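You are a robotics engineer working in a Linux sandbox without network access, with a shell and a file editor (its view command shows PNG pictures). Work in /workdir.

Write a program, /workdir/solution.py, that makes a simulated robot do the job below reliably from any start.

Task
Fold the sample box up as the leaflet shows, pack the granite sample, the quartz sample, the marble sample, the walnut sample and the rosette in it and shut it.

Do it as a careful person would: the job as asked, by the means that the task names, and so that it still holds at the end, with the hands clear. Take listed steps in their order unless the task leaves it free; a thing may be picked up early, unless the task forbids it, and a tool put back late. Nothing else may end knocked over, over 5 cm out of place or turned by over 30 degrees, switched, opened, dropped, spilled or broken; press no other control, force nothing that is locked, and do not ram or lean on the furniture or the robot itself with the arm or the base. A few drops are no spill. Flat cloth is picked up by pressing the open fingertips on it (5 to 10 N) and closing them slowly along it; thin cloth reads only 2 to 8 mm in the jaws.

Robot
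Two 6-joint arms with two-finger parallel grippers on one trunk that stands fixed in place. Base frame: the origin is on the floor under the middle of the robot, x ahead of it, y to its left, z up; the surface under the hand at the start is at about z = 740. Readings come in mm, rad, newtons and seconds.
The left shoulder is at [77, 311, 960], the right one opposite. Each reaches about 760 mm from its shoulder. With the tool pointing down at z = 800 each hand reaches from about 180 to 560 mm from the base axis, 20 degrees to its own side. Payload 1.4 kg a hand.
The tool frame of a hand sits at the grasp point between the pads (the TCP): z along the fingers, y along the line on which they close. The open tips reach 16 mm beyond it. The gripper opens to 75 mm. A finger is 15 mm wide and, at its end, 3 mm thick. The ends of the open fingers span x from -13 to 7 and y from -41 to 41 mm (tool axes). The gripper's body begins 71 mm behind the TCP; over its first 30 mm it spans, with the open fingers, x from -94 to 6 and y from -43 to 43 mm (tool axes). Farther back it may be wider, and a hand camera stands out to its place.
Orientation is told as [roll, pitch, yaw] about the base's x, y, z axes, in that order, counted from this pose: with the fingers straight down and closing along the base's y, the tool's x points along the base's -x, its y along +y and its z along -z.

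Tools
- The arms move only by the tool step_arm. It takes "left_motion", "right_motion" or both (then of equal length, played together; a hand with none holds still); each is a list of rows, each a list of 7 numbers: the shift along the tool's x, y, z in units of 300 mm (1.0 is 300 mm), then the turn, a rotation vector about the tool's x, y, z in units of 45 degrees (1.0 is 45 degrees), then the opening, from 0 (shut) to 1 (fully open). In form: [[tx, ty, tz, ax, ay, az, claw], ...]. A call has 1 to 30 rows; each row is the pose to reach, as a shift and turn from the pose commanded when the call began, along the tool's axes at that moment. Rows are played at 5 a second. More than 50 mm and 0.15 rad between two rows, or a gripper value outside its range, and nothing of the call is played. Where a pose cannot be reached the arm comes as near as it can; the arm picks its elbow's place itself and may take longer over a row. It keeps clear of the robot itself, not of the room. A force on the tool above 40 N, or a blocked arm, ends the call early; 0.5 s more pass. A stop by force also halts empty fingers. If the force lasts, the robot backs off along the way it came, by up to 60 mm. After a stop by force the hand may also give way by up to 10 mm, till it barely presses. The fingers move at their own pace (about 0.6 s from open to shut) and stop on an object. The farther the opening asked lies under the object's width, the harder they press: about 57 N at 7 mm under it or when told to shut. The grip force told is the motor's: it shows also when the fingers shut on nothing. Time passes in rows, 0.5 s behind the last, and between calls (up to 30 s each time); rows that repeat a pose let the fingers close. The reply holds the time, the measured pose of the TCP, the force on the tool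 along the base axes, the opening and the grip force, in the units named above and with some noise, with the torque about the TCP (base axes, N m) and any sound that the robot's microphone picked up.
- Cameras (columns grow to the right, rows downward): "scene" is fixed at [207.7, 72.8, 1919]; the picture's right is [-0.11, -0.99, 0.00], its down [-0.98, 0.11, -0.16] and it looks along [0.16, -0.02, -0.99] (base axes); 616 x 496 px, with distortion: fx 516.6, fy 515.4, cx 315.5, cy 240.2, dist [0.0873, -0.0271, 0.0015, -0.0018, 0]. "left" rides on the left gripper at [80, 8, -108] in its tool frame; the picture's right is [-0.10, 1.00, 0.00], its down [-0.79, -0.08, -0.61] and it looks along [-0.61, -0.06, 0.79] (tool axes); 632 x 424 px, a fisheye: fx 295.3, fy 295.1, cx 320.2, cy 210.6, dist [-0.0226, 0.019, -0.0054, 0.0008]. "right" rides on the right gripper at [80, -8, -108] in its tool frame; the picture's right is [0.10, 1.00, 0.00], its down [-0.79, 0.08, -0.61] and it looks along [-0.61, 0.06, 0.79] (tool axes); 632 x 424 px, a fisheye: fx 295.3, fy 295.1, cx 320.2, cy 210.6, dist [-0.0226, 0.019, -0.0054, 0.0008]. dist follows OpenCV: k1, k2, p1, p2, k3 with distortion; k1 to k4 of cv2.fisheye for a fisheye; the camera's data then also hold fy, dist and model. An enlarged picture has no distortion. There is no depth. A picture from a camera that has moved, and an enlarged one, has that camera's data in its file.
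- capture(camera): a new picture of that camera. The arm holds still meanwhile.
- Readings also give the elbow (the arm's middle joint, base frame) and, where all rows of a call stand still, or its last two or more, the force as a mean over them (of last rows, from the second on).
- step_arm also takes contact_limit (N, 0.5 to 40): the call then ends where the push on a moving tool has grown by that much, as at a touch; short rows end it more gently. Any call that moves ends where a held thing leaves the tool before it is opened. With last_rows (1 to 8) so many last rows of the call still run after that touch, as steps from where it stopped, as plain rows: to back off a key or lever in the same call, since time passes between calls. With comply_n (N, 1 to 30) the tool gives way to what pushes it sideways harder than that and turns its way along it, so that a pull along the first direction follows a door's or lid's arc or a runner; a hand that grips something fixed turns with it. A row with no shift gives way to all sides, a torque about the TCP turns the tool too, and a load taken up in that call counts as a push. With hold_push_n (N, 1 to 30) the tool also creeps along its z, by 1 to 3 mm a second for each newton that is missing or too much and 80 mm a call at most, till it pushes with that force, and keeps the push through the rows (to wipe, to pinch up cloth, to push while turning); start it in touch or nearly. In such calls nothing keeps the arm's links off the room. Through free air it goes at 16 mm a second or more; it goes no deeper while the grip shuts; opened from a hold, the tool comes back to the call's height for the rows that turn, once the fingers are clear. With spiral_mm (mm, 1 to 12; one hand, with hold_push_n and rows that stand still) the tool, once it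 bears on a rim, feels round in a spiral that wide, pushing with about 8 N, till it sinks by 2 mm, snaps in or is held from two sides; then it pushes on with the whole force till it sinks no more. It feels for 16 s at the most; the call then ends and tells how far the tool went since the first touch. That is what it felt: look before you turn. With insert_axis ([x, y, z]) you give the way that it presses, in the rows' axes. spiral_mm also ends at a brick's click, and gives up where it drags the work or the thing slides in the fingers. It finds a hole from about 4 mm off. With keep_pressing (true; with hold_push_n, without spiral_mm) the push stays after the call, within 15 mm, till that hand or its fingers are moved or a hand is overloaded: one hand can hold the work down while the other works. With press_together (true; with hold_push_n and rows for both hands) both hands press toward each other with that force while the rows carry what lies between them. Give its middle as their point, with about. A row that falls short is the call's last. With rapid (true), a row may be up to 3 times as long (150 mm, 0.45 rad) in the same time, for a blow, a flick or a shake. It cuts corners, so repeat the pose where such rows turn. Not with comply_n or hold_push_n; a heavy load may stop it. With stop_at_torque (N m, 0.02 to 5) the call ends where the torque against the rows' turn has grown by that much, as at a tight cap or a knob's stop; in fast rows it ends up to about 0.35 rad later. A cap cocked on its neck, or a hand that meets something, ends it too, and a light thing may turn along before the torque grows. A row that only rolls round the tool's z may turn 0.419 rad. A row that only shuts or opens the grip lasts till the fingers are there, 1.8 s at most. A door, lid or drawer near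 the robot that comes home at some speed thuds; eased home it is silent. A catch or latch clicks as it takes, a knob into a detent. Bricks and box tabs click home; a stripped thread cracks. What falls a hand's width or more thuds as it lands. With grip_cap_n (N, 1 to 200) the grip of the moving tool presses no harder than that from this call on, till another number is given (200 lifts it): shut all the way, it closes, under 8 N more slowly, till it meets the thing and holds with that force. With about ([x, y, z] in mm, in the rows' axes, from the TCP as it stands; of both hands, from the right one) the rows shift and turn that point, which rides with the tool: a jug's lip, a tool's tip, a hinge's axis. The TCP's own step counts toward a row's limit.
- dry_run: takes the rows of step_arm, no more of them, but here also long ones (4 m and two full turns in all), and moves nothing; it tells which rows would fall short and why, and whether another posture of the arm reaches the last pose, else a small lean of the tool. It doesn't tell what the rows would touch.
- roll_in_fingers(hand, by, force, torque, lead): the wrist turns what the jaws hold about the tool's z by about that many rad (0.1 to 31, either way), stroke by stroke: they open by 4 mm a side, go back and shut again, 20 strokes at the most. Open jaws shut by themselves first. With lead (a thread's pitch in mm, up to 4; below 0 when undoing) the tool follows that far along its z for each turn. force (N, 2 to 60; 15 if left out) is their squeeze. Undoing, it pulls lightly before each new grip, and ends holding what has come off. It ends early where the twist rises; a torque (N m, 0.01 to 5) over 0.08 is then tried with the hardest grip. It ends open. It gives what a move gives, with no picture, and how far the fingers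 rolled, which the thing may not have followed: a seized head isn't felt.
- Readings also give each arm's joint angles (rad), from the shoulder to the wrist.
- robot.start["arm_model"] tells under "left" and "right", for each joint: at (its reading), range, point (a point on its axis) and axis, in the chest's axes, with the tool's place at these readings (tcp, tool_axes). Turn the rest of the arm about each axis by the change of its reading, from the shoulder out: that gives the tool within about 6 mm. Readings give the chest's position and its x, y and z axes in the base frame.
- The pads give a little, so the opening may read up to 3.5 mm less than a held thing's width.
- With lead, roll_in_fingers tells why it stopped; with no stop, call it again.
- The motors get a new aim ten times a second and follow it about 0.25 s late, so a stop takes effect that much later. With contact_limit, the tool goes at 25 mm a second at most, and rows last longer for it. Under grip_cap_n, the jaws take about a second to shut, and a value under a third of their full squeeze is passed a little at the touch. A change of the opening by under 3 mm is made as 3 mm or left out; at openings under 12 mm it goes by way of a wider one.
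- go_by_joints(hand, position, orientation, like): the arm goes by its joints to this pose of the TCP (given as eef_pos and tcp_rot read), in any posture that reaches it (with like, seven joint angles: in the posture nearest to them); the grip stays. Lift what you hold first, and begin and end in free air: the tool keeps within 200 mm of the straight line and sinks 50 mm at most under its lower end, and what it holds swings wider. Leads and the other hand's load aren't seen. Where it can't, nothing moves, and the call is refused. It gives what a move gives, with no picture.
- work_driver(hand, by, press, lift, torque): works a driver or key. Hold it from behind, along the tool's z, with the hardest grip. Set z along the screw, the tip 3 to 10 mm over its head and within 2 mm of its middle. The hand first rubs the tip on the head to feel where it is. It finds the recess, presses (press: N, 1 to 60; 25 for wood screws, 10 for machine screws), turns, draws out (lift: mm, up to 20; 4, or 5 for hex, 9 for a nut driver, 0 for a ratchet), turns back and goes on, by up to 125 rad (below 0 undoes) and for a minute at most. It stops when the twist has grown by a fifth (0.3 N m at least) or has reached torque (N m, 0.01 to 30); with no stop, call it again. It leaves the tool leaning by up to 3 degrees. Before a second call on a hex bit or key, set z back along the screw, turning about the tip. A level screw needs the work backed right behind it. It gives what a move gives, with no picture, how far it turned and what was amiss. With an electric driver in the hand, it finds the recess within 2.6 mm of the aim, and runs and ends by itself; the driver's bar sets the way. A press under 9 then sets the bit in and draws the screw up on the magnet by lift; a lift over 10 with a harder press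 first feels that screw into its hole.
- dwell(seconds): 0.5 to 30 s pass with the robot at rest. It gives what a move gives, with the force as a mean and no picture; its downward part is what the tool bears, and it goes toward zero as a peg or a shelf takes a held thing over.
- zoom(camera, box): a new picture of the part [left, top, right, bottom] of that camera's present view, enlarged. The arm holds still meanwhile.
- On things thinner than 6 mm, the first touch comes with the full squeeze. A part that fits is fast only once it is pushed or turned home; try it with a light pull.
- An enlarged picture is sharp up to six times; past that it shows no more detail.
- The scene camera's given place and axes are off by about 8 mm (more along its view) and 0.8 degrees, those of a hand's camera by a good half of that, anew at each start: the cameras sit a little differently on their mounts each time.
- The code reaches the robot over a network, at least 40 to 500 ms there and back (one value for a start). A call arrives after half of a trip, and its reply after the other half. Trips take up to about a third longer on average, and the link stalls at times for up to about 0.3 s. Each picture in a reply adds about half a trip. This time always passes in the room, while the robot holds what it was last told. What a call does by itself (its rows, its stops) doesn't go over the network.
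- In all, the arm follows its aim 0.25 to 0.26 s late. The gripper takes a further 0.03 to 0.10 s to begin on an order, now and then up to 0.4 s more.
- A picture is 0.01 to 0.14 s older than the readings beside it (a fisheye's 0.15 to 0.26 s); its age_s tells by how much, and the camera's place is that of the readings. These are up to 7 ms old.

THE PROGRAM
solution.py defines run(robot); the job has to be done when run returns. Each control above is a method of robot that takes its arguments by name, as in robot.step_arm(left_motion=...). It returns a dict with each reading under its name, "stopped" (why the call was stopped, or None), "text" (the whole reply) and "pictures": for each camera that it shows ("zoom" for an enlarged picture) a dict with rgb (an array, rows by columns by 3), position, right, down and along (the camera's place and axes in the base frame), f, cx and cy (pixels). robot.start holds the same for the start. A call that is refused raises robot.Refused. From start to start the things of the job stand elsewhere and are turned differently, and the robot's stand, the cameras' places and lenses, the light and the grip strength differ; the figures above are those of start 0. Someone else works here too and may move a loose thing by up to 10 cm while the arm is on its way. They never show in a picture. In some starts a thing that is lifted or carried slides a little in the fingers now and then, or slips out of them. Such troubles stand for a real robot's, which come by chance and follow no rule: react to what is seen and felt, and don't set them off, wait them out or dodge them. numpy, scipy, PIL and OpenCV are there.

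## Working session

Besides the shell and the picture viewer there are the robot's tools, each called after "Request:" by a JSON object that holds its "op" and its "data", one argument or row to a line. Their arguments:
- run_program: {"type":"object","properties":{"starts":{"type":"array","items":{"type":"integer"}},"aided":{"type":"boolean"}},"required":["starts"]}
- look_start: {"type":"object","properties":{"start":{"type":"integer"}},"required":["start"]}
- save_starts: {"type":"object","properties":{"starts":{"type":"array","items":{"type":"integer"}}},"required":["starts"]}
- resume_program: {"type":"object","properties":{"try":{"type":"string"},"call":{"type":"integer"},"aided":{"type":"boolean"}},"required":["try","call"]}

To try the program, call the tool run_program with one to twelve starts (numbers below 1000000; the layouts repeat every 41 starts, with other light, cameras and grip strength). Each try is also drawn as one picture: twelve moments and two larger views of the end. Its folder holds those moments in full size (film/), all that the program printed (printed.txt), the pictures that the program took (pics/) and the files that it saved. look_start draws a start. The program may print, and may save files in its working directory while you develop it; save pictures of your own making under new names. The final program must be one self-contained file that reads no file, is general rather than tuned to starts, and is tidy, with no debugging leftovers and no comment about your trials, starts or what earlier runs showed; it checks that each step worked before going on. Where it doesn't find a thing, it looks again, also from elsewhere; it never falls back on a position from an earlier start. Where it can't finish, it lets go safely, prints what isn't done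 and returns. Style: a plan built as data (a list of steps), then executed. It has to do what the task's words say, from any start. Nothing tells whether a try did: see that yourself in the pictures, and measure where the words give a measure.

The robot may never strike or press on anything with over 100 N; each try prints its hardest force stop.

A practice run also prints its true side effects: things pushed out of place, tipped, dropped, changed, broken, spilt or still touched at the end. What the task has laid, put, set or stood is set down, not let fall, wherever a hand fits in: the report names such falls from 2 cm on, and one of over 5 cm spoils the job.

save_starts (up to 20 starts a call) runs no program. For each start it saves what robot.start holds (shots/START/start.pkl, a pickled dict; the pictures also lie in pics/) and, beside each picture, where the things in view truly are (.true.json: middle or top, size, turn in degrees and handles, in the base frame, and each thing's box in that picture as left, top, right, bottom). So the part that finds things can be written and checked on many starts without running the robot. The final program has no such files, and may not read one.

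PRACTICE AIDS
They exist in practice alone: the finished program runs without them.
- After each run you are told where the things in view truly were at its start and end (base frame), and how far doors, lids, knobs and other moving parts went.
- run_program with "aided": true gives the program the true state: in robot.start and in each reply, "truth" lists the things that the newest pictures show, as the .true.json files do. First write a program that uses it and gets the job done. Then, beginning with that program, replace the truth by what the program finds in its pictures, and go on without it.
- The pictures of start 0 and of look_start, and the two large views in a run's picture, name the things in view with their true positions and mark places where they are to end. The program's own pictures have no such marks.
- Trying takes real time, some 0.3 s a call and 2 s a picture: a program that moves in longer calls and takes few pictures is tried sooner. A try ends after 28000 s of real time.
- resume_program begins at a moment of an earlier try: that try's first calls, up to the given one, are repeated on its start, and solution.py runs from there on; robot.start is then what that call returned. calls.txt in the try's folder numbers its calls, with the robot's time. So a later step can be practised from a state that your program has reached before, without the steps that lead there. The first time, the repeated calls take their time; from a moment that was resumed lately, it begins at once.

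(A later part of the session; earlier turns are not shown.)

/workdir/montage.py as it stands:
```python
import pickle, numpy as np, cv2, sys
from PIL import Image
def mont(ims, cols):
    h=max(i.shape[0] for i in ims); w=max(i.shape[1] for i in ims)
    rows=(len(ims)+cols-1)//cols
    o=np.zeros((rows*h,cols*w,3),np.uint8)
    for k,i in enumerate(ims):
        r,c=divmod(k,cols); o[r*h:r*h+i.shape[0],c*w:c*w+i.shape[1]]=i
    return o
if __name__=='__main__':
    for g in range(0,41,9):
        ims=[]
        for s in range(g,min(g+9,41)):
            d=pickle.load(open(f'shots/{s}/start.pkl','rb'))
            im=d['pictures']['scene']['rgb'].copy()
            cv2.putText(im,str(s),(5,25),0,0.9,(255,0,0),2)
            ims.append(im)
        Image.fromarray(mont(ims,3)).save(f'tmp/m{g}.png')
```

View /workdir/runs/118_start221/film.png

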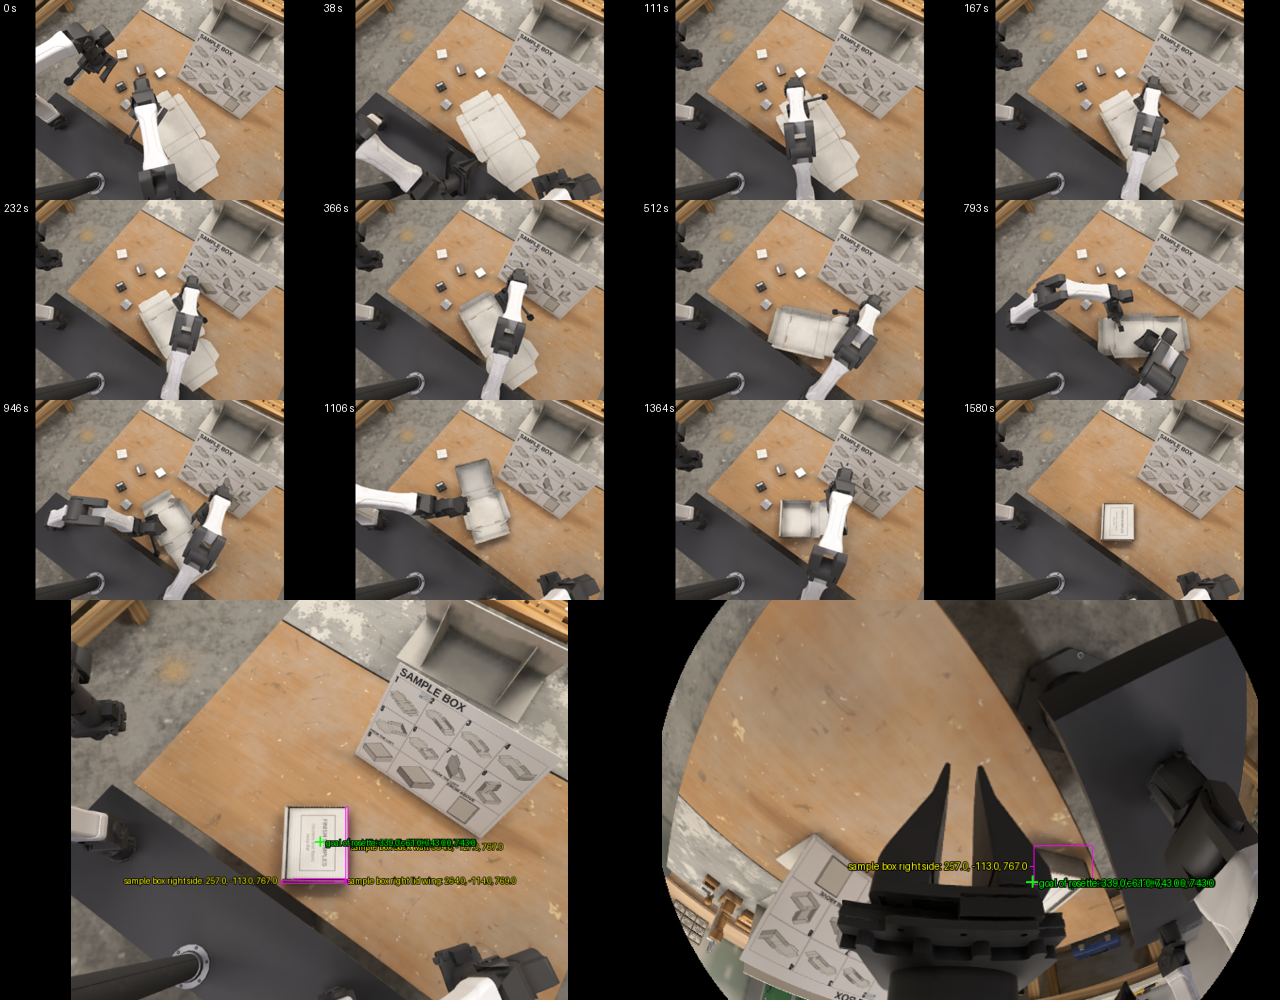

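View /workdir/runs/118_start216/film.png

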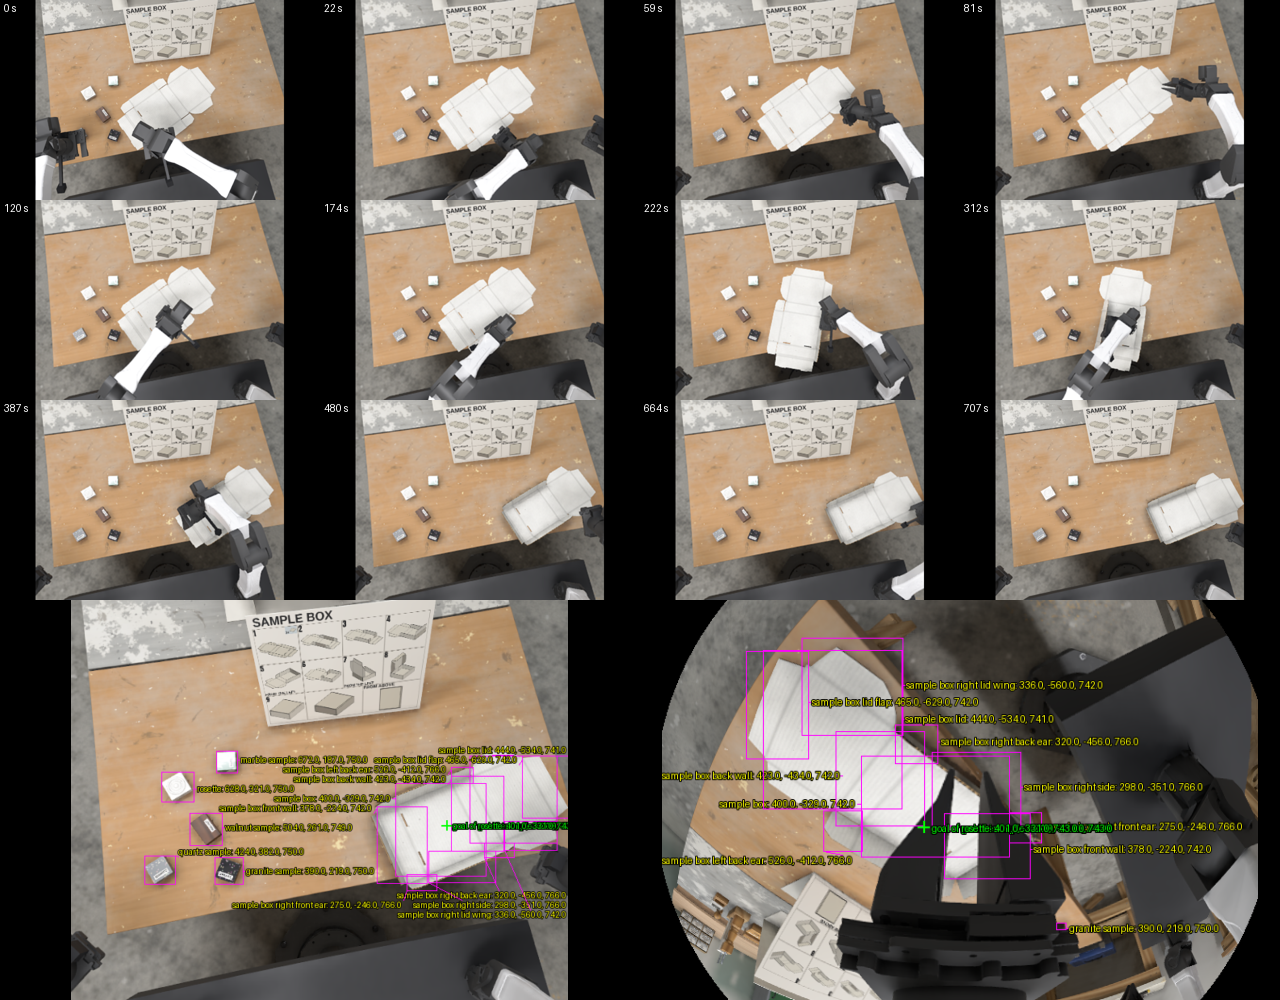

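```bash
cd /workdir; awk '$2>420 && $2<510' runs/118_start216/calls.txt | cut -c1-140 | tr '\n' ';'; echo; grep -v "step_arm$\|dwell$\|capture$" runs/118_start211/calls.txt | head -20; ls runs/118_start216/pics | tail -8; cat show.py
```

```text
198 426.6 s step_arm;199 427.4 s step_arm;200 432.2 s dwell;201 435.7 s step_arm;202 437.8 s step_arm;203 439.0 s dwell;204 439.1 s capture;205 442.4 s step_arm;206 442.6 s capture;207 445.4 s step_arm;208 451.1 s step_arm;209 452.7 s step_arm;210 454.2 s step_arm;211 455.9 s step_arm;212 458.2 s step_arm;213 459.4 s dwell;214 459.6 s capture;215 463.0 s step_arm;216 463.1 s capture;217 466.0 s step_arm;218 471.8 s step_arm;219 474.3 s step_arm;220 475.8 s step_arm;221 477.4 s step_arm;222 479.9 s step_arm;223 481.0 s dwell;224 481.2 s capture;225 484.4 s step_arm;226 484.6 s capture;227 487.4 s step_arm;228 493.1 s step_arm;229 495.1 s step_arm;230 496.6 s step_arm;231 498.3 s step_arm;232 501.0 s step_arm;233 502.1 s dwell;234 502.3 s capture;235 505.4 s step_arm;236 505.6 s capture;237 508.4 s step_arm;
356_right.json
356_right.png
365_right.json
365_right.png
367_right.json
367_right.png
376_right.json
376_right.png
import sys,glob,os
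from montage import *
run=glob.glob(f'runs/{sys.argv[1]}*')[0]; cols=int(sys.argv[2]); scale=float(sys.argv[3])
allp=sorted(glob.glob(f'{run}/pics/*.png'))
calls=[l.split()[0] for l in open(f'{run}/calls.txt') if l.split()[-1] in ('capture','zoom')]
name=dict(zip(allp[::-1],calls[::-1])); by={c:f for f,c in name.items()}
a=sys.argv[4:]
if a and a[0].isdigit(): fs=[by[n] for n in a]
elif a and a[0][0]=='-': fs=allp[int(a[0]):]
elif a: fs=sorted(glob.glob(f'{run}/'+a[0]))
else: fs=[f for f in allp if not os.path.basename(f).startswith('000')]
ims=[]
for f in fs:
    im=cv2.resize(np.array(Image.open(f).convert('RGB')),None,fx=scale,fy=scale,interpolation=cv2.INTER_AREA)
    cv2.putText(im,name.get(f,os.path.basename(f)[:-4]),(3,16),0,0.55,(255,0,0),2); ims.append(im)
Image.fromarray(mont(ims,cols)).save('tmp/a.png'); print(len(ims))
```

```bash
cd /workdir; python3 show.py 118_start216 3 0.66 204 206 214 216 224 226; awk '$2>505' runs/118_start216/calls.txt | awk '{printf "%s:%s%s ", $1, $2, ($4=="capture"?"C":($4=="dwell"?"d":""))}'
```

```text
6
235:505.4 236:505.6C 237:508.4 238:514.3 239:516.3 240:517.8 241:519.5 242:522.0 243:523.2d 244:523.3C 245:526.4 246:526.6C 247:529.4 248:535.1 249:537.1 250:538.6 251:540.3 252:542.8 253:544.0d 254:544.2C 255:547.4 256:547.6C 257:550.5 258:556.1 259:558.8 260:560.3 261:562.0 262:564.5 263:565.7d 264:565.9C 265:569.2 266:569.4C 267:572.2 268:577.9 269:580.0 270:581.4 271:583.1 272:585.6 273:586.7d 274:586.9C 275:590.5 276:590.6C 277:593.5 278:599.1 279:602.0 280:603.7 281:605.4 282:607.9 283:609.1d 284:609.2C 285:612.6 286:612.8C 287:615.6 288:621.3 289:624.1 290:625.6 291:627.3 292:629.9 293:631.0d 294:631.2C 295:634.5 296:635.7d 297:635.8C 298:640.5 299:640.7C 300:643.6 301:649.3 302:651.3 303:652.8 304:654.5 305:656.8 306:658.0d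 307:658.1C 308:661.2 309:661.4C 310:664.3 311:669.9 312:672.1 313:673.6 314:675.3 315:677.9 316:679.0d 317:679.2C 318:682.5 319:682.7C 320:685.6 321:691.2 322:693.2 323:694.7 324:696.3 325:698.8 326:700.0d 327:700.1C 328:702.8d 329:704.9 330:706.2d 331:707.3 
```

View /workdir/tmp/a.png

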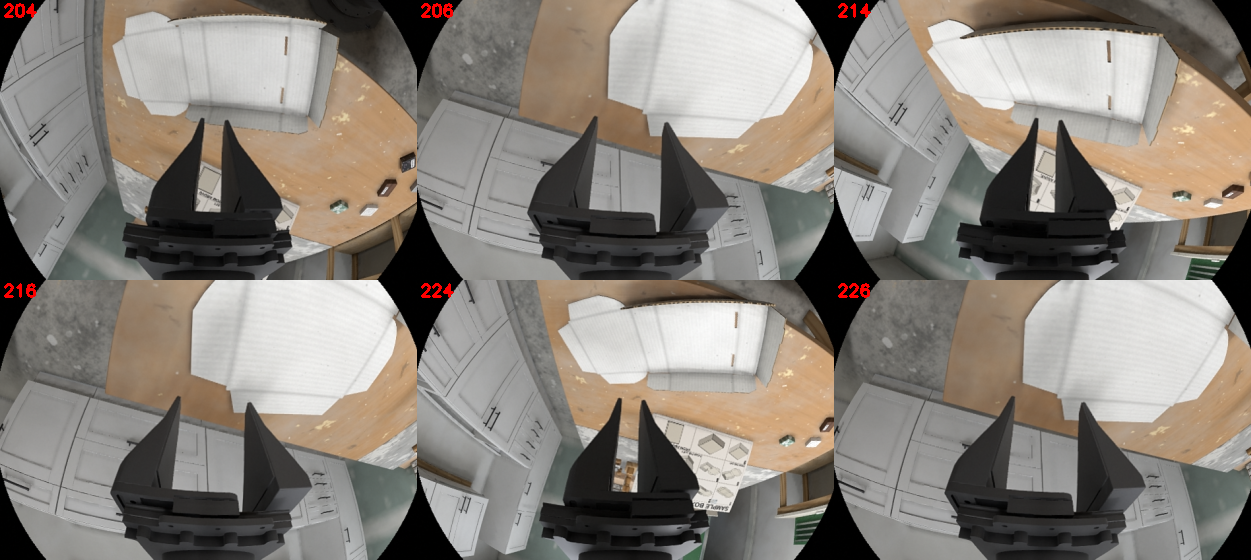

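```bash
cd /workdir; awk '$2>2470 && $2<2605' runs/118_start211/calls.txt | awk '{printf "%s:%s%s ", $1, $2, ($4=="capture"?"C":($4=="dwell"?"d":""))}'; echo; awk '$2>1700 && $2<1860' runs/118_start222/calls.txt | awk '{printf "%s:%s%s ", $1, $2, ($4=="capture"?"C":($4=="dwell"?"d":""))}'; echo; sed -n 1,307p src/f_room.py
```

```text
1025:2471.3 1026:2471.5C 1027:2474.8 1028:2476.7 1029:2477.9d 1030:2478.0C 1031:2480.1 1032:2481.2d 1033:2481.4C 1034:2484.0 1035:2486.0 1036:2487.1d 1037:2487.2C 1038:2489.8 1039:2491.0d 1040:2491.2C 1041:2501.8 1042:2501.9C 1043:2505.0 1044:2506.2 1045:2506.4C 1046:2512.5 1047:2512.6C 1048:2516.7 1049:2517.9 1050:2518.1C 1051:2522.8 1052:2523.0C 1053:2527.1 1054:2528.3 1055:2528.5C 1056:2533.1 1057:2533.2C 1058:2535.9 1059:2537.2 1060:2537.3C 1061:2541.9 1062:2542.0C 1063:2545.1 1064:2546.3 1065:2546.5C 1066:2551.2 1067:2551.3C 1068:2554.2 1069:2555.5 1070:2555.7C 1071:2560.3 1072:2560.4C 1073:2563.2 1074:2564.5 1075:2564.6C 1076:2571.1 1077:2571.3C 1078:2573.9 1079:2575.2 1080:2575.4C 1081:2579.4 1082:2579.5C 1083:2582.3 1084:2583.6 1085:2583.7C 1086:2589.7 1087:2589.9C 1088:2592.6 1089:2593.8 1090:2594.0C 1091:2598.6 1092:2598.7C 1093:2601.4 1094:2602.6 1095:2602.8C 
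621:1701.7 622:1703.2d 623:1703.5C 624:1710.6 625:1711.0C 626:1718.4 627:1721.1 628:1724.0 629:1725.4d 630:1725.7C 631:1729.9 632:1733.1 633:1733.4C 634:1737.9 635:1739.4 636:1739.7C 637:1743.7 638:1745.9 639:1747.2d 640:1747.6C 641:1749.9 642:1751.3d 643:1751.7C 644:1754.6 645:1757.0 646:1758.3d 647:1758.8C 648:1761.8 649:1763.2d 650:1763.5C 651:1779.8 652:1780.2C 653:1783.6 654:1785.1 655:1785.5C 656:1790.9 657:1791.3C 658:1795.7 659:1797.1 660:1797.5C 661:1802.7 662:1803.1C 663:1806.5 664:1807.9 665:1808.3C 666:1814.2 667:1814.5C 668:1818.3 669:1819.8 670:1820.3C 671:1826.1 672:1826.5C 673:1830.9 674:1832.4 675:1832.7C 676:1837.9 677:1838.2C 678:1842.0 679:1843.5 680:1843.9C 681:1850.1 682:1850.4C 683:1854.8 684:1856.3 685:1856.7C 


# -------------------------------------------------------------------- room
# Room is counted in mm; a degree that a joint has left counts as two.

HAND_BALLS = np.array([(-44, 0, -105, 48), (85, 0, -120, 26), (40, 0, -112, 26), (-15, 0, -35, 24), (-62, 0, -52, 32),
                       (-85, 52, -70, 22), (-85, -52, -70, 22), (-5, 48, -62, 22), (-5, -48, -62, 22)], float)
BALL_RADII = np.r_[HAND_BALLS[:, 3], 44, 46, 53, 40, 45, 68]
CHEST = vec(-60, -410, 845), vec(172, 410, 918)
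LEAFLET = vec(0, -210, -150), vec(297, 210, 0)    # in its own frame: x up the board, z out of its face
SAMPLE_RADIUS = 40.0
TIGHT, ROOMY = 3.0, 25.0
HOME = vec(400, -30, 225)                         # where both hands reach the box best: x, y, yaw


def balls(hand, q):
    """The middles of balls that cover the hand and the forearm."""
    points, axes = joint_axes(hand, q)
    elbow, wrist, knuckle = (points[..., i, :] for i in (2, 3, 4))
    links = [knuckle - 56 * axes[..., 4, :], knuckle, wrist + (knuckle - wrist) / 6] + [wrist + k * (elbow - wrist) for k in (0.33, 0.6, 0.9)]
    return np.concatenate([tool_at(hand, q).spread(HAND_BALLS[:, :3]), np.stack(links, -2)], -2)


def outside(points, low, high):
    d = np.maximum(low - points, points - high)
    return norm(np.maximum(d, 0)) + np.minimum(d.max(-1), 0)


def through(eye, points, low, high):
    """Whether the lines of sight to these points pass through a block."""
    ray = points - eye + 1e-6
    a, b = (low - eye) / ray, (high - eye) / ray
    first, last = np.minimum(a, b).max(-1), np.maximum(a, b).min(-1)
    return (first < last) & (first < 1) & (last > 0)


def apart(a, b):
    """The gap between two arms' balls."""
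    return (norm(a[..., :, None, :] - b[..., None, :, :]) - BALL_RADII[:, None] - BALL_RADII).min((-1, -2))


def off_hand(points, gap, solid=False):
    """How far points, given in the tool's frame, lie from the hand; if `solid`, also from the space between its fingers."""
    x, y, z = points[..., 0], np.abs(points[..., 1]), points[..., 2]
    flare, thick = np.interp(z, (-52, -35, 16), (-98, -57, -6)), np.interp(z, (-55, -12, 16), (25, 8, 3))
    finger = np.max([x - 6, 0.7 * (flare - x), z - 16, -71 - z, gap / 2 - y - 99 * solid, y - gap / 2 - thick], 0)
    wrist = np.maximum(np.hypot(x + 44, y) - 40, np.abs(z + 160) - 60)
    return np.min([finger, wrist, outside(points, vec(-94, -43, -101), vec(6, 43, -71)),
                   outside(points, vec(0, -32, -130), vec(102, 32, -92))], 0)


class Choice:
    """The kinds of one stroke, with the room that each has among the panels at these sets of angles."""

    def __init__(self, strokes, *states):
        self.strokes, self.first = strokes, strokes[0]
        keys = [s.keys() for s in strokes]
        self.poses = Pose.stack([Pose.stack([k.pose for k in way]) for way in keys])
        self.pushes = np.array([[k.wrench(k.pose) for k in way] for way in keys]).reshape(len(keys), -1, 2, 3)
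        self.gaps = np.array([[k.gap or 0.0 for k in way] for way in keys])
        self.cost = np.array([s.cost for s in strokes])
        card = {}
        for touches in {s.touches for s in strokes}:
            points = np.concatenate([np.zeros((0, 3))] + [card_points(angles, touches) for angles in states])
            card[touches] = np.r_[points[points[:, 2] > 6], [(0, 0, -999)]]
        camera = self.poses.spread(np.array([(102, y, -92) for y in (-32, 32)]))[..., 2].min((1, 2))
        gaps = [off_hand(self.poses[i].inv().spread(card[s.touches]), self.gaps[i, :, None]).min() for i, s in enumerate(strokes)]
        self.clear = np.minimum(2 * camera - 10, 10 + 3 * (np.array(gaps) - self.first.slack))


class Act:
    """A stroke of one hand and what the other hand does meanwhile."""

    def __init__(self, angles, main, *helping):
        moved = {**angles, **main[0].moves}
        self.choices = [Choice(main, angles)] + [Choice(strokes, angles, moved) for strokes in helping]


class Cast:
    """A hand for an act, and which kind of each of its strokes to take."""

    def __init__(self, score=-99.0, room=-99.0, hand=None, picks=()):
        self.score, self.room, self.hand, self.picks = score, room, hand, picks


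class Scene:
    """What is known of the table and the things on it."""

    def __init__(self, arms):
        self.arms = arms
        self.corners = self.edge = self.leaflet = self.box = None    # the table's corners, and its near edge
        self.angles = dict.fromkeys(PANELS, 0.0)
        self.samples, self.packed = {}, {}    # poses on the table, and in the frame of the box
        self.slips = 0                        # how often in a row a rim has slipped from the fingers
        self.refused = []                     # poses that a hand has failed to get to
        self.failed_slide = None              # the last slide, if it has left its sample where it was
        self.tabs_home = False

    def off_furniture(self, points):
        return np.minimum(outside(points, *CHEST), outside(self.leaflet.inv() @ points, *LEAFLET) if self.leaflet else 999)

    def behind_leaflet(self, eye, points):
        board = self.leaflet.inv()
        return through(board @ eye, board @ points, LEAFLET[0] * (1, 1, 0) - 8, LEAFLET[1] + 8)

    def off_samples(self, points, without=()):
        """The level distance from the samples on the table, for points that are low enough to meet them."""
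        gaps = [norm(points[..., :2] - place.p[:2]) - SAMPLE_RADIUS for name, place in self.samples.items() if name not in without]
        return np.where(points[..., 2] < TABLE_Z + 35, np.min(gaps + [np.full(points.shape[:-1], 999.0)], 0), 999.0)

    def box_room(self, boxes):
        points = boxes.spread(few_card_points(self.angles))
        return np.minimum(np.min([self.off_furniture(points), self.off_samples(points), points[..., 0] - 125], (0, -1)),
                          -outside(boxes.p[..., :2], *self.corners) - 45)

    def aims(self, hand, poses, pushes):
        """The joint angles that are commanded for the tool to exert these wrenches at these poses."""
        q = joints_for(hand, poses)
        return q - self.arms[hand].offset + GIVE * joint_torques(hand, q, pushes.reshape(q.shape))

    def swept(self, choice, hand, box, picks):
        """The arm's balls at each key, both where it is and where it aims."""
        poses = box @ choice.poses[picks]
        return balls(hand, np.stack([joints_for(hand, poses), self.aims(hand, poses, choice.pushes[picks] @ box.R.T)], -2))

    def arm_room(self, hand, q):
        return np.minimum(2 * joint_room(q - self.arms[hand].offset), (self.off_furniture(balls(hand, q)) - BALL_RADII).min(-1))

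    def room(self, choice, hand, frames, on_box=True):
        """The room of each kind of a stroke (rows) in each of the frames (columns)."""
        room = np.full((len(choice.strokes), len(frames.p)), -50.0)
        for i in np.flatnonzero(choice.clear > 0) if hand in choice.first.hands else ():
            poses = frames[:, None] @ choice.poses[i]
            q = joints_for(hand, poses)
            room[i] = 2 * joint_room(q).min(1)
            near = room[i] > 0
            if not near.any():
                continue
            poses, q = poses[near], q[near]
            pushes = (choice.pushes[i] @ np.swapaxes(frames.R[near, None], -1, -2)).reshape(q.shape)
            rooms = [self.arm_room(hand, q), 2 * joint_room(self.aims(hand, poses, pushes)) + 6,
                     choice.strokes[i].firmness(hand, poses, pushes, self.slips)]
            if on_box:
                rooms += [np.where(poses.p[..., 2] < TABLE_Z + 30, poses.p[..., 0] - self.edge - choice.gaps[i] / 2, 99),
                          self.off_samples(poses.p) - choice.gaps[i] / 2 + 15]
            room[i, near] = np.minimum(np.min(rooms, (0, 2)), min(choice.clear[i], ROOMY)) - 12 * self.refusals(poses[:, 0])
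        return room

    def refusals(self, poses):
        return sum((norm(poses.p - pose.p) < 30) & ((poses.R * pose.R).sum((-1, -2)) > 2.9) for pose in self.refused)

    def promise(self, act, boxes):
        """The best score that the act's main stroke has with the box at each of these poses."""
        main = act.choices[0]
        return np.max([np.where(r > TIGHT, r - main.cost[:, None], -50) for r in (self.room(main, h, boxes) for h in HANDS)], (0, 1))

    def cast(self, act, box, on_box=True):
        best, main = Cast(), act.choices[0]
        for hand in HANDS:
            other, room = OTHER[hand], self.room(main, hand, box[None], on_box)[:, 0]
            order = [i for i in np.argsort(main.cost - room)[:8] if room[i] > 0]
            helping = []
            for choice in act.choices[1:] if order else ():
                own = self.room(choice, other, box[None])[:, 0]
                able = np.flatnonzero(own >= min(own.max(), 0.1))
                helping.append((able, own[able], choice.cost[able], self.swept(choice, other, box, able)))
            for i in order:
                body, picks, least, cost = self.swept(main, hand, box, i), [i], room[i], main.cost[i]
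                for (able, own, costs, others), keys in zip(helping, main.first.beside) if least - cost > best.score else ():
                    own = np.minimum(np.minimum(own, max(least, 15)), apart(others[:, :, None], body[keys]).min((1, 2, 3)) - 4)
                    j = np.argmax(np.where(own > TIGHT, own - costs / 2, own - 50))
                    picks, least, cost = picks + [able[j]], min(least, own[j]), cost + costs[j] / 2
                score = least - cost - 30 * (least < TIGHT)
                if score > best.score and len(picks) == len(act.choices):
                    best = Cast(score, least, hand, picks)
        return best

    def sample_room(self, name, points):
        """How far a sample at these points would lie from everything else."""
        card = self.box @ card_points(self.angles)
        card = norm(points[..., None, :2] - card[card[:, 2] < TABLE_Z + 60, :2]).min(-1) - 15
        rooms = self.off_samples(points, (name,)), self.off_furniture(points + 20 * UP), card, -outside(points[..., :2], *self.corners)
        return np.min(rooms, 0) - SAMPLE_RADIUS

    def whereabouts(self):
        return {**self.samples, **{name: self.box @ place for name, place in self.packed.items()}}

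    def sample_rooms(self, name, strokes, hand):
        """The room that each of these strokes has on a sample."""
        choice, places = Choice(strokes), self.whereabouts()
        room = self.room(choice, hand, places[name][None], False)[:, 0]
        things = np.concatenate([self.box @ card_points(self.angles, ["floor"])] + [p @ sample_points(n) for n, p in places.items() if n != name])
        for i in np.flatnonzero(room > 0):
            room[i] = min(room[i], 3 * off_hand((places[name] @ choice.poses[i]).inv().spread(things), choice.gaps[i, :, None], True).min())
        return room

    def stowed(self, name):
        """Whether a sample lies in the box, out of the way of the wings and the flap."""
        return name in self.packed and outside((self.packed[name] @ sample_points(name))[:, :2], *HOLD).max() < 1

    def place_for(self, name):
        """The spot in the box nearest to a sample's own place that leaves room round it; on another sample if there is none."""
        half, others = vec(*SAMPLES[name][:2]) / 2, {n: p for n, p in self.packed.items() if n != name}
        spots = np.array(list(product(range(-64, 65, 2), range(-44, 45, 2))), float)
        room = -outside(spots, HOLD[0] + half, HOLD[1] - half) + 2
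        reach = half + 5 * (np.array(["x", "y"]) == PLACES[name][2])
        for other, place in others.items():
            room = np.minimum(room, outside((place @ sample_points(other))[:, :2] - spots[:, None], -reach, reach).min(1))
        if room.max() < 1:
            lowest = min(others.values(), key=lambda place: place.p[2] + norm(place.p[:2]) / 20)
            return Pose((*np.clip(lowest.p[:2], HOLD[0] + half + 4, HOLD[1] - half - 4), lowest.p[2] + 20))
        merit = np.minimum(room, 7) - 99 * (room < 1) - norm(spots - PLACES[name][:2]) / 4
        return Pose((*spots[merit.argmax()], CARD))

    def grips(self, name):
        """The best way to take a sample and to set it down in the box, or None."""
        takes, puts = Take.kinds(name), Put.kinds(name, self.place_for(name))
        rooms = zip(takes, self.sample_rooms(name, takes, "left")), zip(puts, self.room(Choice(puts, self.angles), "left", self.box[None])[:, 0])
        pairs = [(min(a, 15) + min(b, 15) - take.cost, take, put) for (take, a), (put, b) in product(*rooms)
                 if take.tilt == put.tilt and a > TIGHT and b > 0]
        return max(pairs, key=lambda pair: pair[0])[1:] if pairs else None

    def berth(self, name, boxes):
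        """How far the box keeps from a sample on the table at each of these poses."""
        return norm(boxes.spread(few_card_points(self.angles))[..., :2] - self.samples[name].p[:2]).min(-1) - SAMPLE_RADIUS

    def sliding(self, name, least_y):
        """The hand and the slide that bring a sample nearest to where it is handy and beyond `least_y`, or None."""
        def awkward(p):
            reach = norm((p - SHOULDER["left"])[..., :2])
            return np.maximum(np.abs(reach - 370) - 80, 0) + np.maximum(310 - p[..., 0], 0) + np.maximum(least_y - p[..., 1], 0)

        place, slides = self.samples[name], Slide.kinds(name)
        ways = place.p + np.array([place.R @ s.way * s.length for s in slides])[:, None] * np.linspace(0.2, 1, 5)[:, None]
        free = self.sample_room(name, ways).min(1) > min(0, self.sample_room(name, place.p) - 1)
        gain = awkward(place.p) - awkward(ways[:, -1]) - [s.cost for s in slides]
        able = np.flatnonzero(free & (gain > 0))
        if self.failed_slide:
            gain -= [100 * (s.on_top == self.failed_slide.on_top) for s in slides]
        options = [(gain[i] + 5 * min(room, 15), hand, slides[i]) for hand in HANDS if len(able)
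                   for i, room in zip(able, self.sample_rooms(name, [slides[i] for i in able], hand)) if room > TIGHT]
        return max(options, key=lambda option: option[0])[1:] if options else None

    def handles(self):
        """The grips for carrying; a side that is set upright would press the back wall down with its ear."""
        raised = self.angles["back wall"] > 12
        grips = [s for side in SIDES for s in Pinch.kinds(side + " side", self.angles, (0, 80) if raised else (78, 92)) if s.rest > 45]
        for grip in grips:
            grip.cost += 5 * raised * (grip.angle - grip.rest)
        return grips

    def carrying(self, handles, act, wishes, berths):
        """How to carry the box to where the act, and if it can be the wished ones, have room, and the samples that
        are named in `berths` have so much round them: [(hand, handle, poses)]."""
        here = vec(*self.box.p[:2], self.box.yaw())
        cells = np.stack(np.meshgrid(30.0 * np.arange(-11, 12), 35.0 * np.arange(-12, 13), 15.0 * np.arange(24), indexing="ij"), -1) + here
        boxes, start = on_table(*np.moveaxis(cells, -1, 0)), (11, 12, 0)
        free = (np.abs(cells[..., 0] - 420) < 200) & (np.abs(cells[..., 1] + 50) < 330)
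        free[[0, -1]] = free[:, [0, -1]] = False
        free[start] = True
        leeway = np.full(free.shape, -99.0)
        leeway[free] = self.box_room(boxes[free])
        free &= leeway > min(-3, leeway[start] - 1)
        handles = Choice(handles, self.angles)
        room = np.zeros((1 + 2 * len(handles.strokes), *free.shape), np.float32)
        room[0, free] = ROOMY
        room[1:, free] = np.concatenate([self.room(handles, h, boxes[free]) for h in HANDS])
        able = room > 1
        node = np.full(able.shape, -1)
        node[able] = np.arange(able.sum())
        held = able.copy()
        held[0] = False
        links = [(np.broadcast_to(node[0], able.shape)[held], node[held], 4 + np.r_[0, handles.cost, handles.cost][np.nonzero(held)[0]] / 8)]
        for step in list(product((-1, 0, 1), repeat=3))[:13]:
            beside = np.roll(node, step, (1, 2, 3))
            both = held & (beside >= 0) & (handles.first.turns or step[2] == 0)
            links.append((node[both], beside[both], np.full(both.sum(), 0.25 * norm(step))))
        a, b, length = (np.concatenate(column) for column in zip(*links))
        tight = np.maximum(9 - room[able], 0) / 8 + (np.maximum(12 - leeway, 0) * held)[able] / 10
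        graph = csr_matrix((length + tight[a] + tight[b], (a, b)), (able.sum(),) * 2)
        effort, before = csgraph.dijkstra(graph, False, node[0][start], return_predecessors=True)
        ends = np.flatnonzero(np.isfinite(effort[:free.sum()]) & (leeway[free] > min(12, leeway[start] - 1)))
        places, away = boxes[free][ends], cells[free][ends] - HOME
        bonus = np.minimum(leeway[free][ends], 35) / 6 - effort[ends] - norm(away[:, :2]) / 80 - np.abs(wrap(away[:, 2])) / 30
        bonus += sum(np.minimum(self.berth(name, places) - least, 0) for name, least in berths.items())
        bonus += np.minimum((room[1:, free] > 8).sum(0), 12)[ends] / 4
        acts, weights = [act] + wishes, [act.choices[0].first.weight] + [0.7 ** k / 2 for k in range(len(wishes))]
        promise = [self.promise(a, places) for a in acts]
        bound = bonus + weights[0] * promise[0] + sum(w * np.maximum(p, -5) for w, p in zip(weights[1:], promise[1:]))
        best, end = -np.inf, None
        for k in np.argsort(-bound)[:250]:
            if bound[k] <= best or promise[0][k] < -40:
                break
            total = bound[k]
            for a, w, p in zip(acts, weights, promise):
                if total > best and len(a.choices) > 1 and p[k] > -40:
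                    cast, floor = self.cast(a, places[k]), -np.inf if a is act else -5
                    total += w * (max(cast.score if cast.room > TIGHT else -np.inf, floor) - max(p[k], floor))
            if total > best:
                best, end = total, ends[k]
        if end is None:
            return None
        path, spots = [], np.argwhere(able)
        while end >= 0:
            path, end = [spots[end]] + path, before[end]
        count = len(handles.strokes)
        return [(HANDS[(layer - 1) // count], handles.strokes[(layer - 1) % count], [boxes[tuple(s[1:])] for s in run])
```

```bash
cd /workdir; python3 show.py 118_start211 3 0.66 1042 1045 1047 1050 1057 1060; cp tmp/a.png tmp/b.png;  python3 show.py 118_start222 3 0.66 652 655 657 660 682 685
```

```text
6
6
```

View /workdir/tmp/b.png

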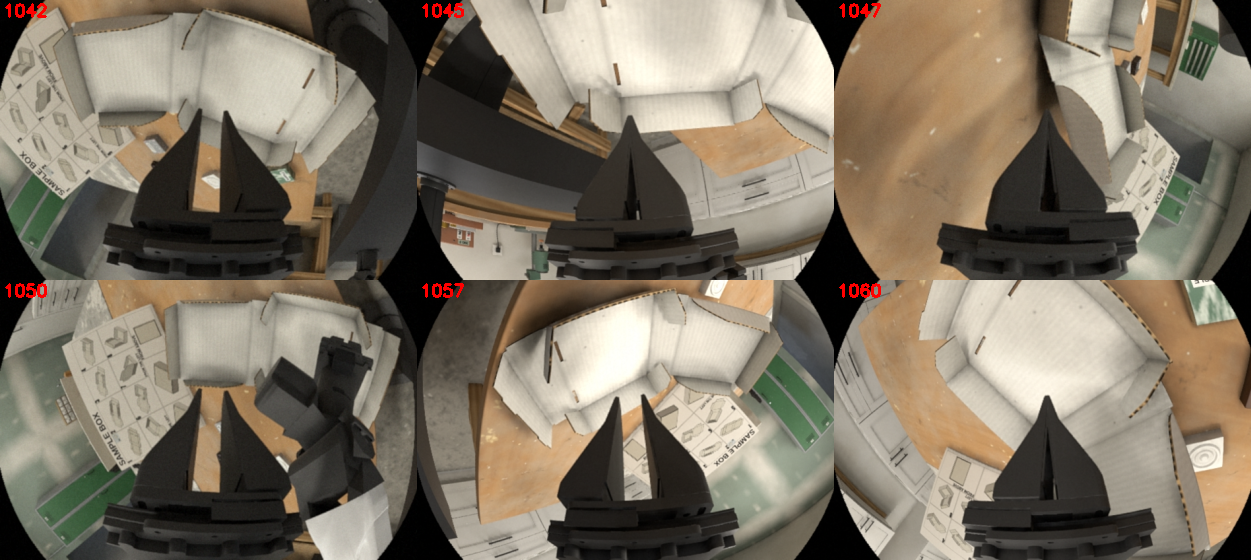

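View /workdir/tmp/a.png

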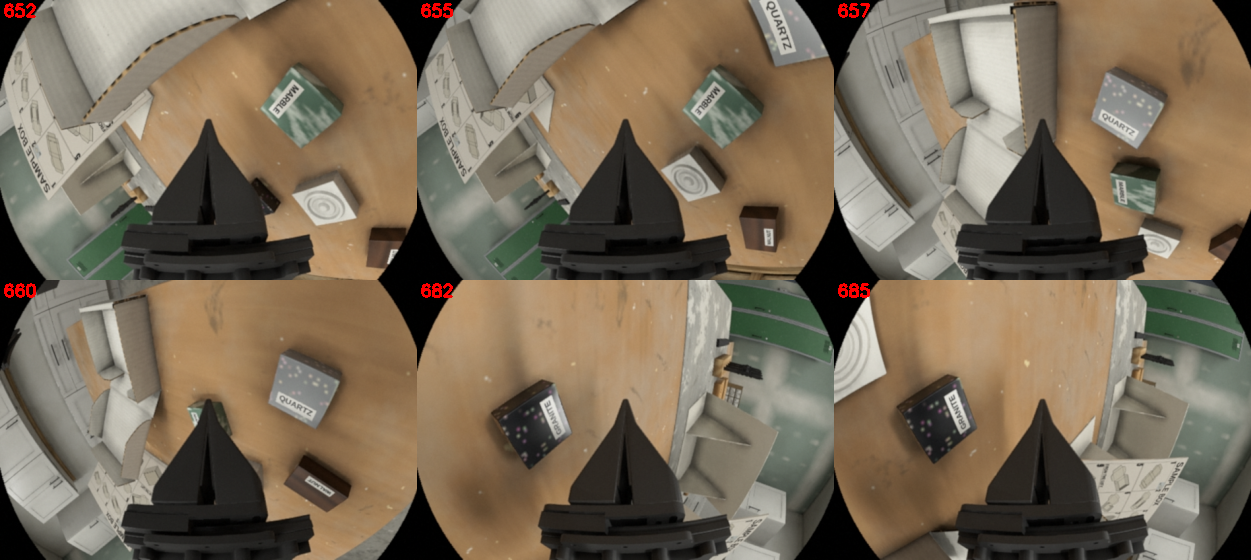

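```bash
cd /workdir; sed -i "s|allp=sorted(glob.glob(f'{run}/pics/\*.png'))|allp=sorted(glob.glob(f'{run}/pics/*.png'),key=lambda f:int(os.path.basename(f).split('_')[0]))|" show.py; python3 show.py 118_start211 3 0.66 1026 1042 1045 1047 1050 1057 1060 1087 1090
```

```text
9
```

View /workdir/tmp/a.png

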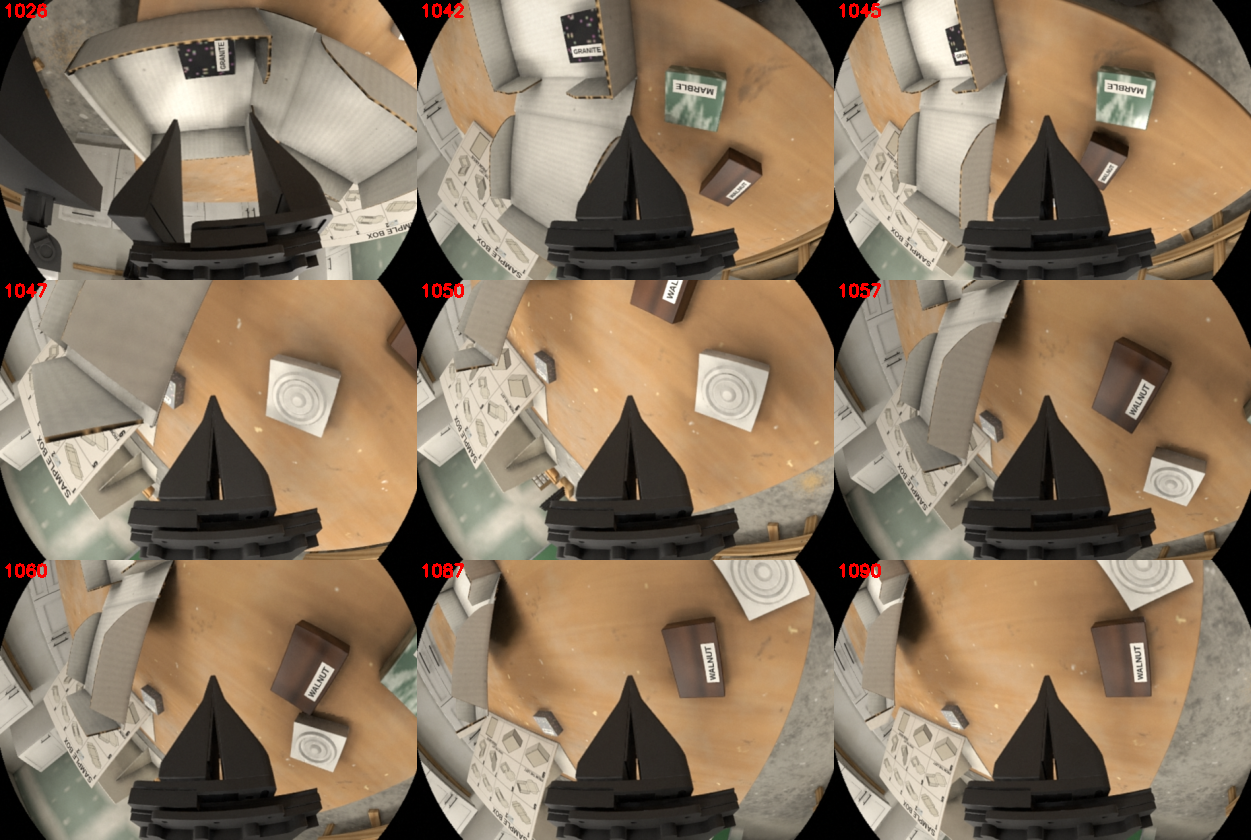

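```bash
cd /workdir; ls -d runs/*start47 runs/*start52 runs/*start58 runs/*start88 runs/*start129 2>/dev/null; for r in runs/*start47; do grep -h "survey\|step 2[4-8]\|slide\|carry" $r/log.txt | tail -22 | cut -c1-200; done | tail -40; ls shots | wc -l; ls tmp/*.py | tr '\n' ' '
```

```text
runs/102_start47
runs/102_start52
runs/109_start58
  slide granite sample () True
[539 t=-1 cpu=326] step 24 pack the granite sample (try 2)
[552 t=-1 cpu=327] step 25 pack the quartz sample
  carry r Pinch 89 [ 326.  -98. -109.] -> [ 386.  -63. -169.]
  slide quartz sample () True
[565 t=-1 cpu=335] step 25 pack the quartz sample (try 2)
  slide quartz sample () True
[571 t=-1 cpu=336] step 25 pack the quartz sample (try 3)
[619 t=-1 cpu=380] step 25 pack the quartz sample (try 4)
[633 t=-1 cpu=394] step 25 pack the quartz sample (try 5)
  slide quartz sample () False
  carry r Pinch 89 [ 361.  -46. -177.] -> [ 331. -116.    3.]
  slide quartz sample () True
[648 t=-1 cpu=402] step 25 pack the quartz sample (try 6)
  slide quartz sample () True
[653 t=-1 cpu=403] step 25 pack the quartz sample (try 7)
[668 t=-1 cpu=404] step 26 pack the marble sample
  slide marble sample () False
  carry r Pinch 89 [ 332. -128.    3.] -> [ 392. -128.  -57.]
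[692 t=-1 cpu=415] step 27 pack the walnut sample
[705 t=-1 cpu=416] step 28 pack the rosette
  carry r Pinch 89 [ 390. -132.  -56.] -> [ 390.  -27. -131.]
41
tmp/bs.py tmp/bw.py tmp/col.py tmp/e_strokes_brace.py tmp/e_strokes_ctx10.py tmp/e_strokes_lower_poke.py tmp/e_strokes_tuck.py tmp/eye.py tmp/fake.py tmp/fx.py tmp/hs.py tmp/hyp.py tmp/l1.py tmp/lay.py tmp/lib.py tmp/looks.py tmp/m1.py tmp/m10.py tmp/m11.py tmp/m2.py tmp/m3.py tmp/m4.py tmp/m5.py tmp/m6.py tmp/m7.py tmp/m8.py tmp/m9.py tmp/o.py tmp/ov.py tmp/p1.py tmp/ph.py tmp/r1.py tmp/rl.py tmp/roll.py tmp/roll2.py tmp/rp.py tmp/rq.py tmp/rq2.py tmp/sp.py tmp/sp2.py tmp/st.py tmp/st2.py tmp/t1.py tmp/t10.py tmp/t11.py tmp/t12.py tmp/t13.py tmp/t14.py tmp/t15.py tmp/t16.py tmp/t17.py tmp/t2.py tmp/t3.py tmp/t4.py tmp/t5.py tmp/t6.py tmp/t7.py tmp/t8.py tmp/t9.py tmp/x.py 
```

```bash
cd /workdir; head -3 runs/102_start47/log.txt | cut -c1-260; cat tmp/lay.py | head -40; cat tmp/fake.py | head -60; ls runs/102_start47/state_* | tr '\n' ' ' | sed 's/runs.102_start47.//g'
```

```text
  #63 hunt mar [337.  64.  21.] qua [640. -36.   7.] wal [403. 150.   4.] ros [517. 107.  27.] gra [702.  72. -13.]
survey box [ 431. -193.  740.] 153 fix [ -1. -11.   0.] leaflet [ 686. -268.  740.] -2 table [ 250. -830.] [930. 345.] [array([-1.3, -0.3, -0.2, -3.1,  0.6, -0.5]), array([-2.8, -0.1, -0.1,  1.5, -2.2, -0.4])]
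[63 t=-1 cpu=28] step 0 fold the right side up
import json,glob,numpy as np
def things(s):
    out={}
    for f in glob.glob(f'/workdir/shots/{s}/pics/*.true.json'):
        t=json.load(open(f)); t=t if isinstance(t,list) else t.get('things',t)
        for x in t: out[x['name']]=x
    return out
NAMES=['granite sample','quartz sample','marble sample','walnut sample','rosette']
if __name__=='__main__':
  for s in range(41):
    T=things(s); b=T['sample box']; o=[]
    for n in NAMES:
        if n not in T: o.append(n[:3]+' ?'); continue
        c=np.array(T[n]['centre'][:2]); d=c-(60,300); r=np.linalg.norm(d); az=np.degrees(np.arctan2(d[1],d[0]))
        off=(T[n]['yaw']-az+45)%90-45 if n[0]!='w' else (T[n]['yaw']-az+90)%180-90
        if r>520: o.append('%s(%d,%d) r%d o%d'%(n[:3],*c,r,off))
    print(s,b['centre'][:2],b['yaw']%360,' '.join(o))
class Fake:
    Refused=Exception
    def __init__(s): s.start={}; s.cmd={}; s.w={}; s.log=False
    def bind(s,job):
        for h,a in job.arms.items(): s.cmd[h]=a.aim; s.w[h]=a.gap
    def reply(s):
        r={'stopped':None,'text':'','time_s':0}
        for h,P in s.cmd.items():
            r[h+'_eef_pos']=P.p; r[h+'_tcp_rot']=Rotation.from_matrix(P.R@TOOL_DOWN).as_euler('xyz'); r[h+'_gripper_width']=s.w[h]; r[h+'_grip_force']=0; r[h+'_wrist_force']=[0,0,0]
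        return r
    def dwell(s,**k): return s.reply()
    def step_arm(s,**k):
        for h in HANDS:
            o=s.cmd[h]
            for row in k.get(h+'_motion',()):
                row=np.array(row); s.cmd[h]=o@Pose(row[:3]*300,rot(row[3:6]*np.pi/4)); s.w[h]=row[6]*75
                if s.log: print(h,s.cmd[h].p,joints_for(h,s.cmd[h]),s.w[h])
        return s.reply()
state_102.pkl state_112.pkl state_122.pkl state_132.pkl state_141.pkl state_158.pkl state_168.pkl state_177.pkl state_187.pkl state_197.pkl state_206.pkl state_217.pkl state_234.pkl state_244.pkl state_254.pkl state_263.pkl state_271.pkl state_281.pkl state_291.pkl state_300.pkl state_322.pkl state_348.pkl state_365.pkl state_391.pkl state_407.pkl state_424.pkl state_441.pkl state_465.pkl state_525.pkl state_539.pkl state_552.pkl state_565.pkl state_571.pkl state_619.pkl state_63.pkl state_633.pkl state_648.pkl state_653.pkl state_668.pkl state_692.pkl state_705.pkl state_728.pkl state_73.pkl state_767.pkl state_83.pkl state_93.pkl 
```

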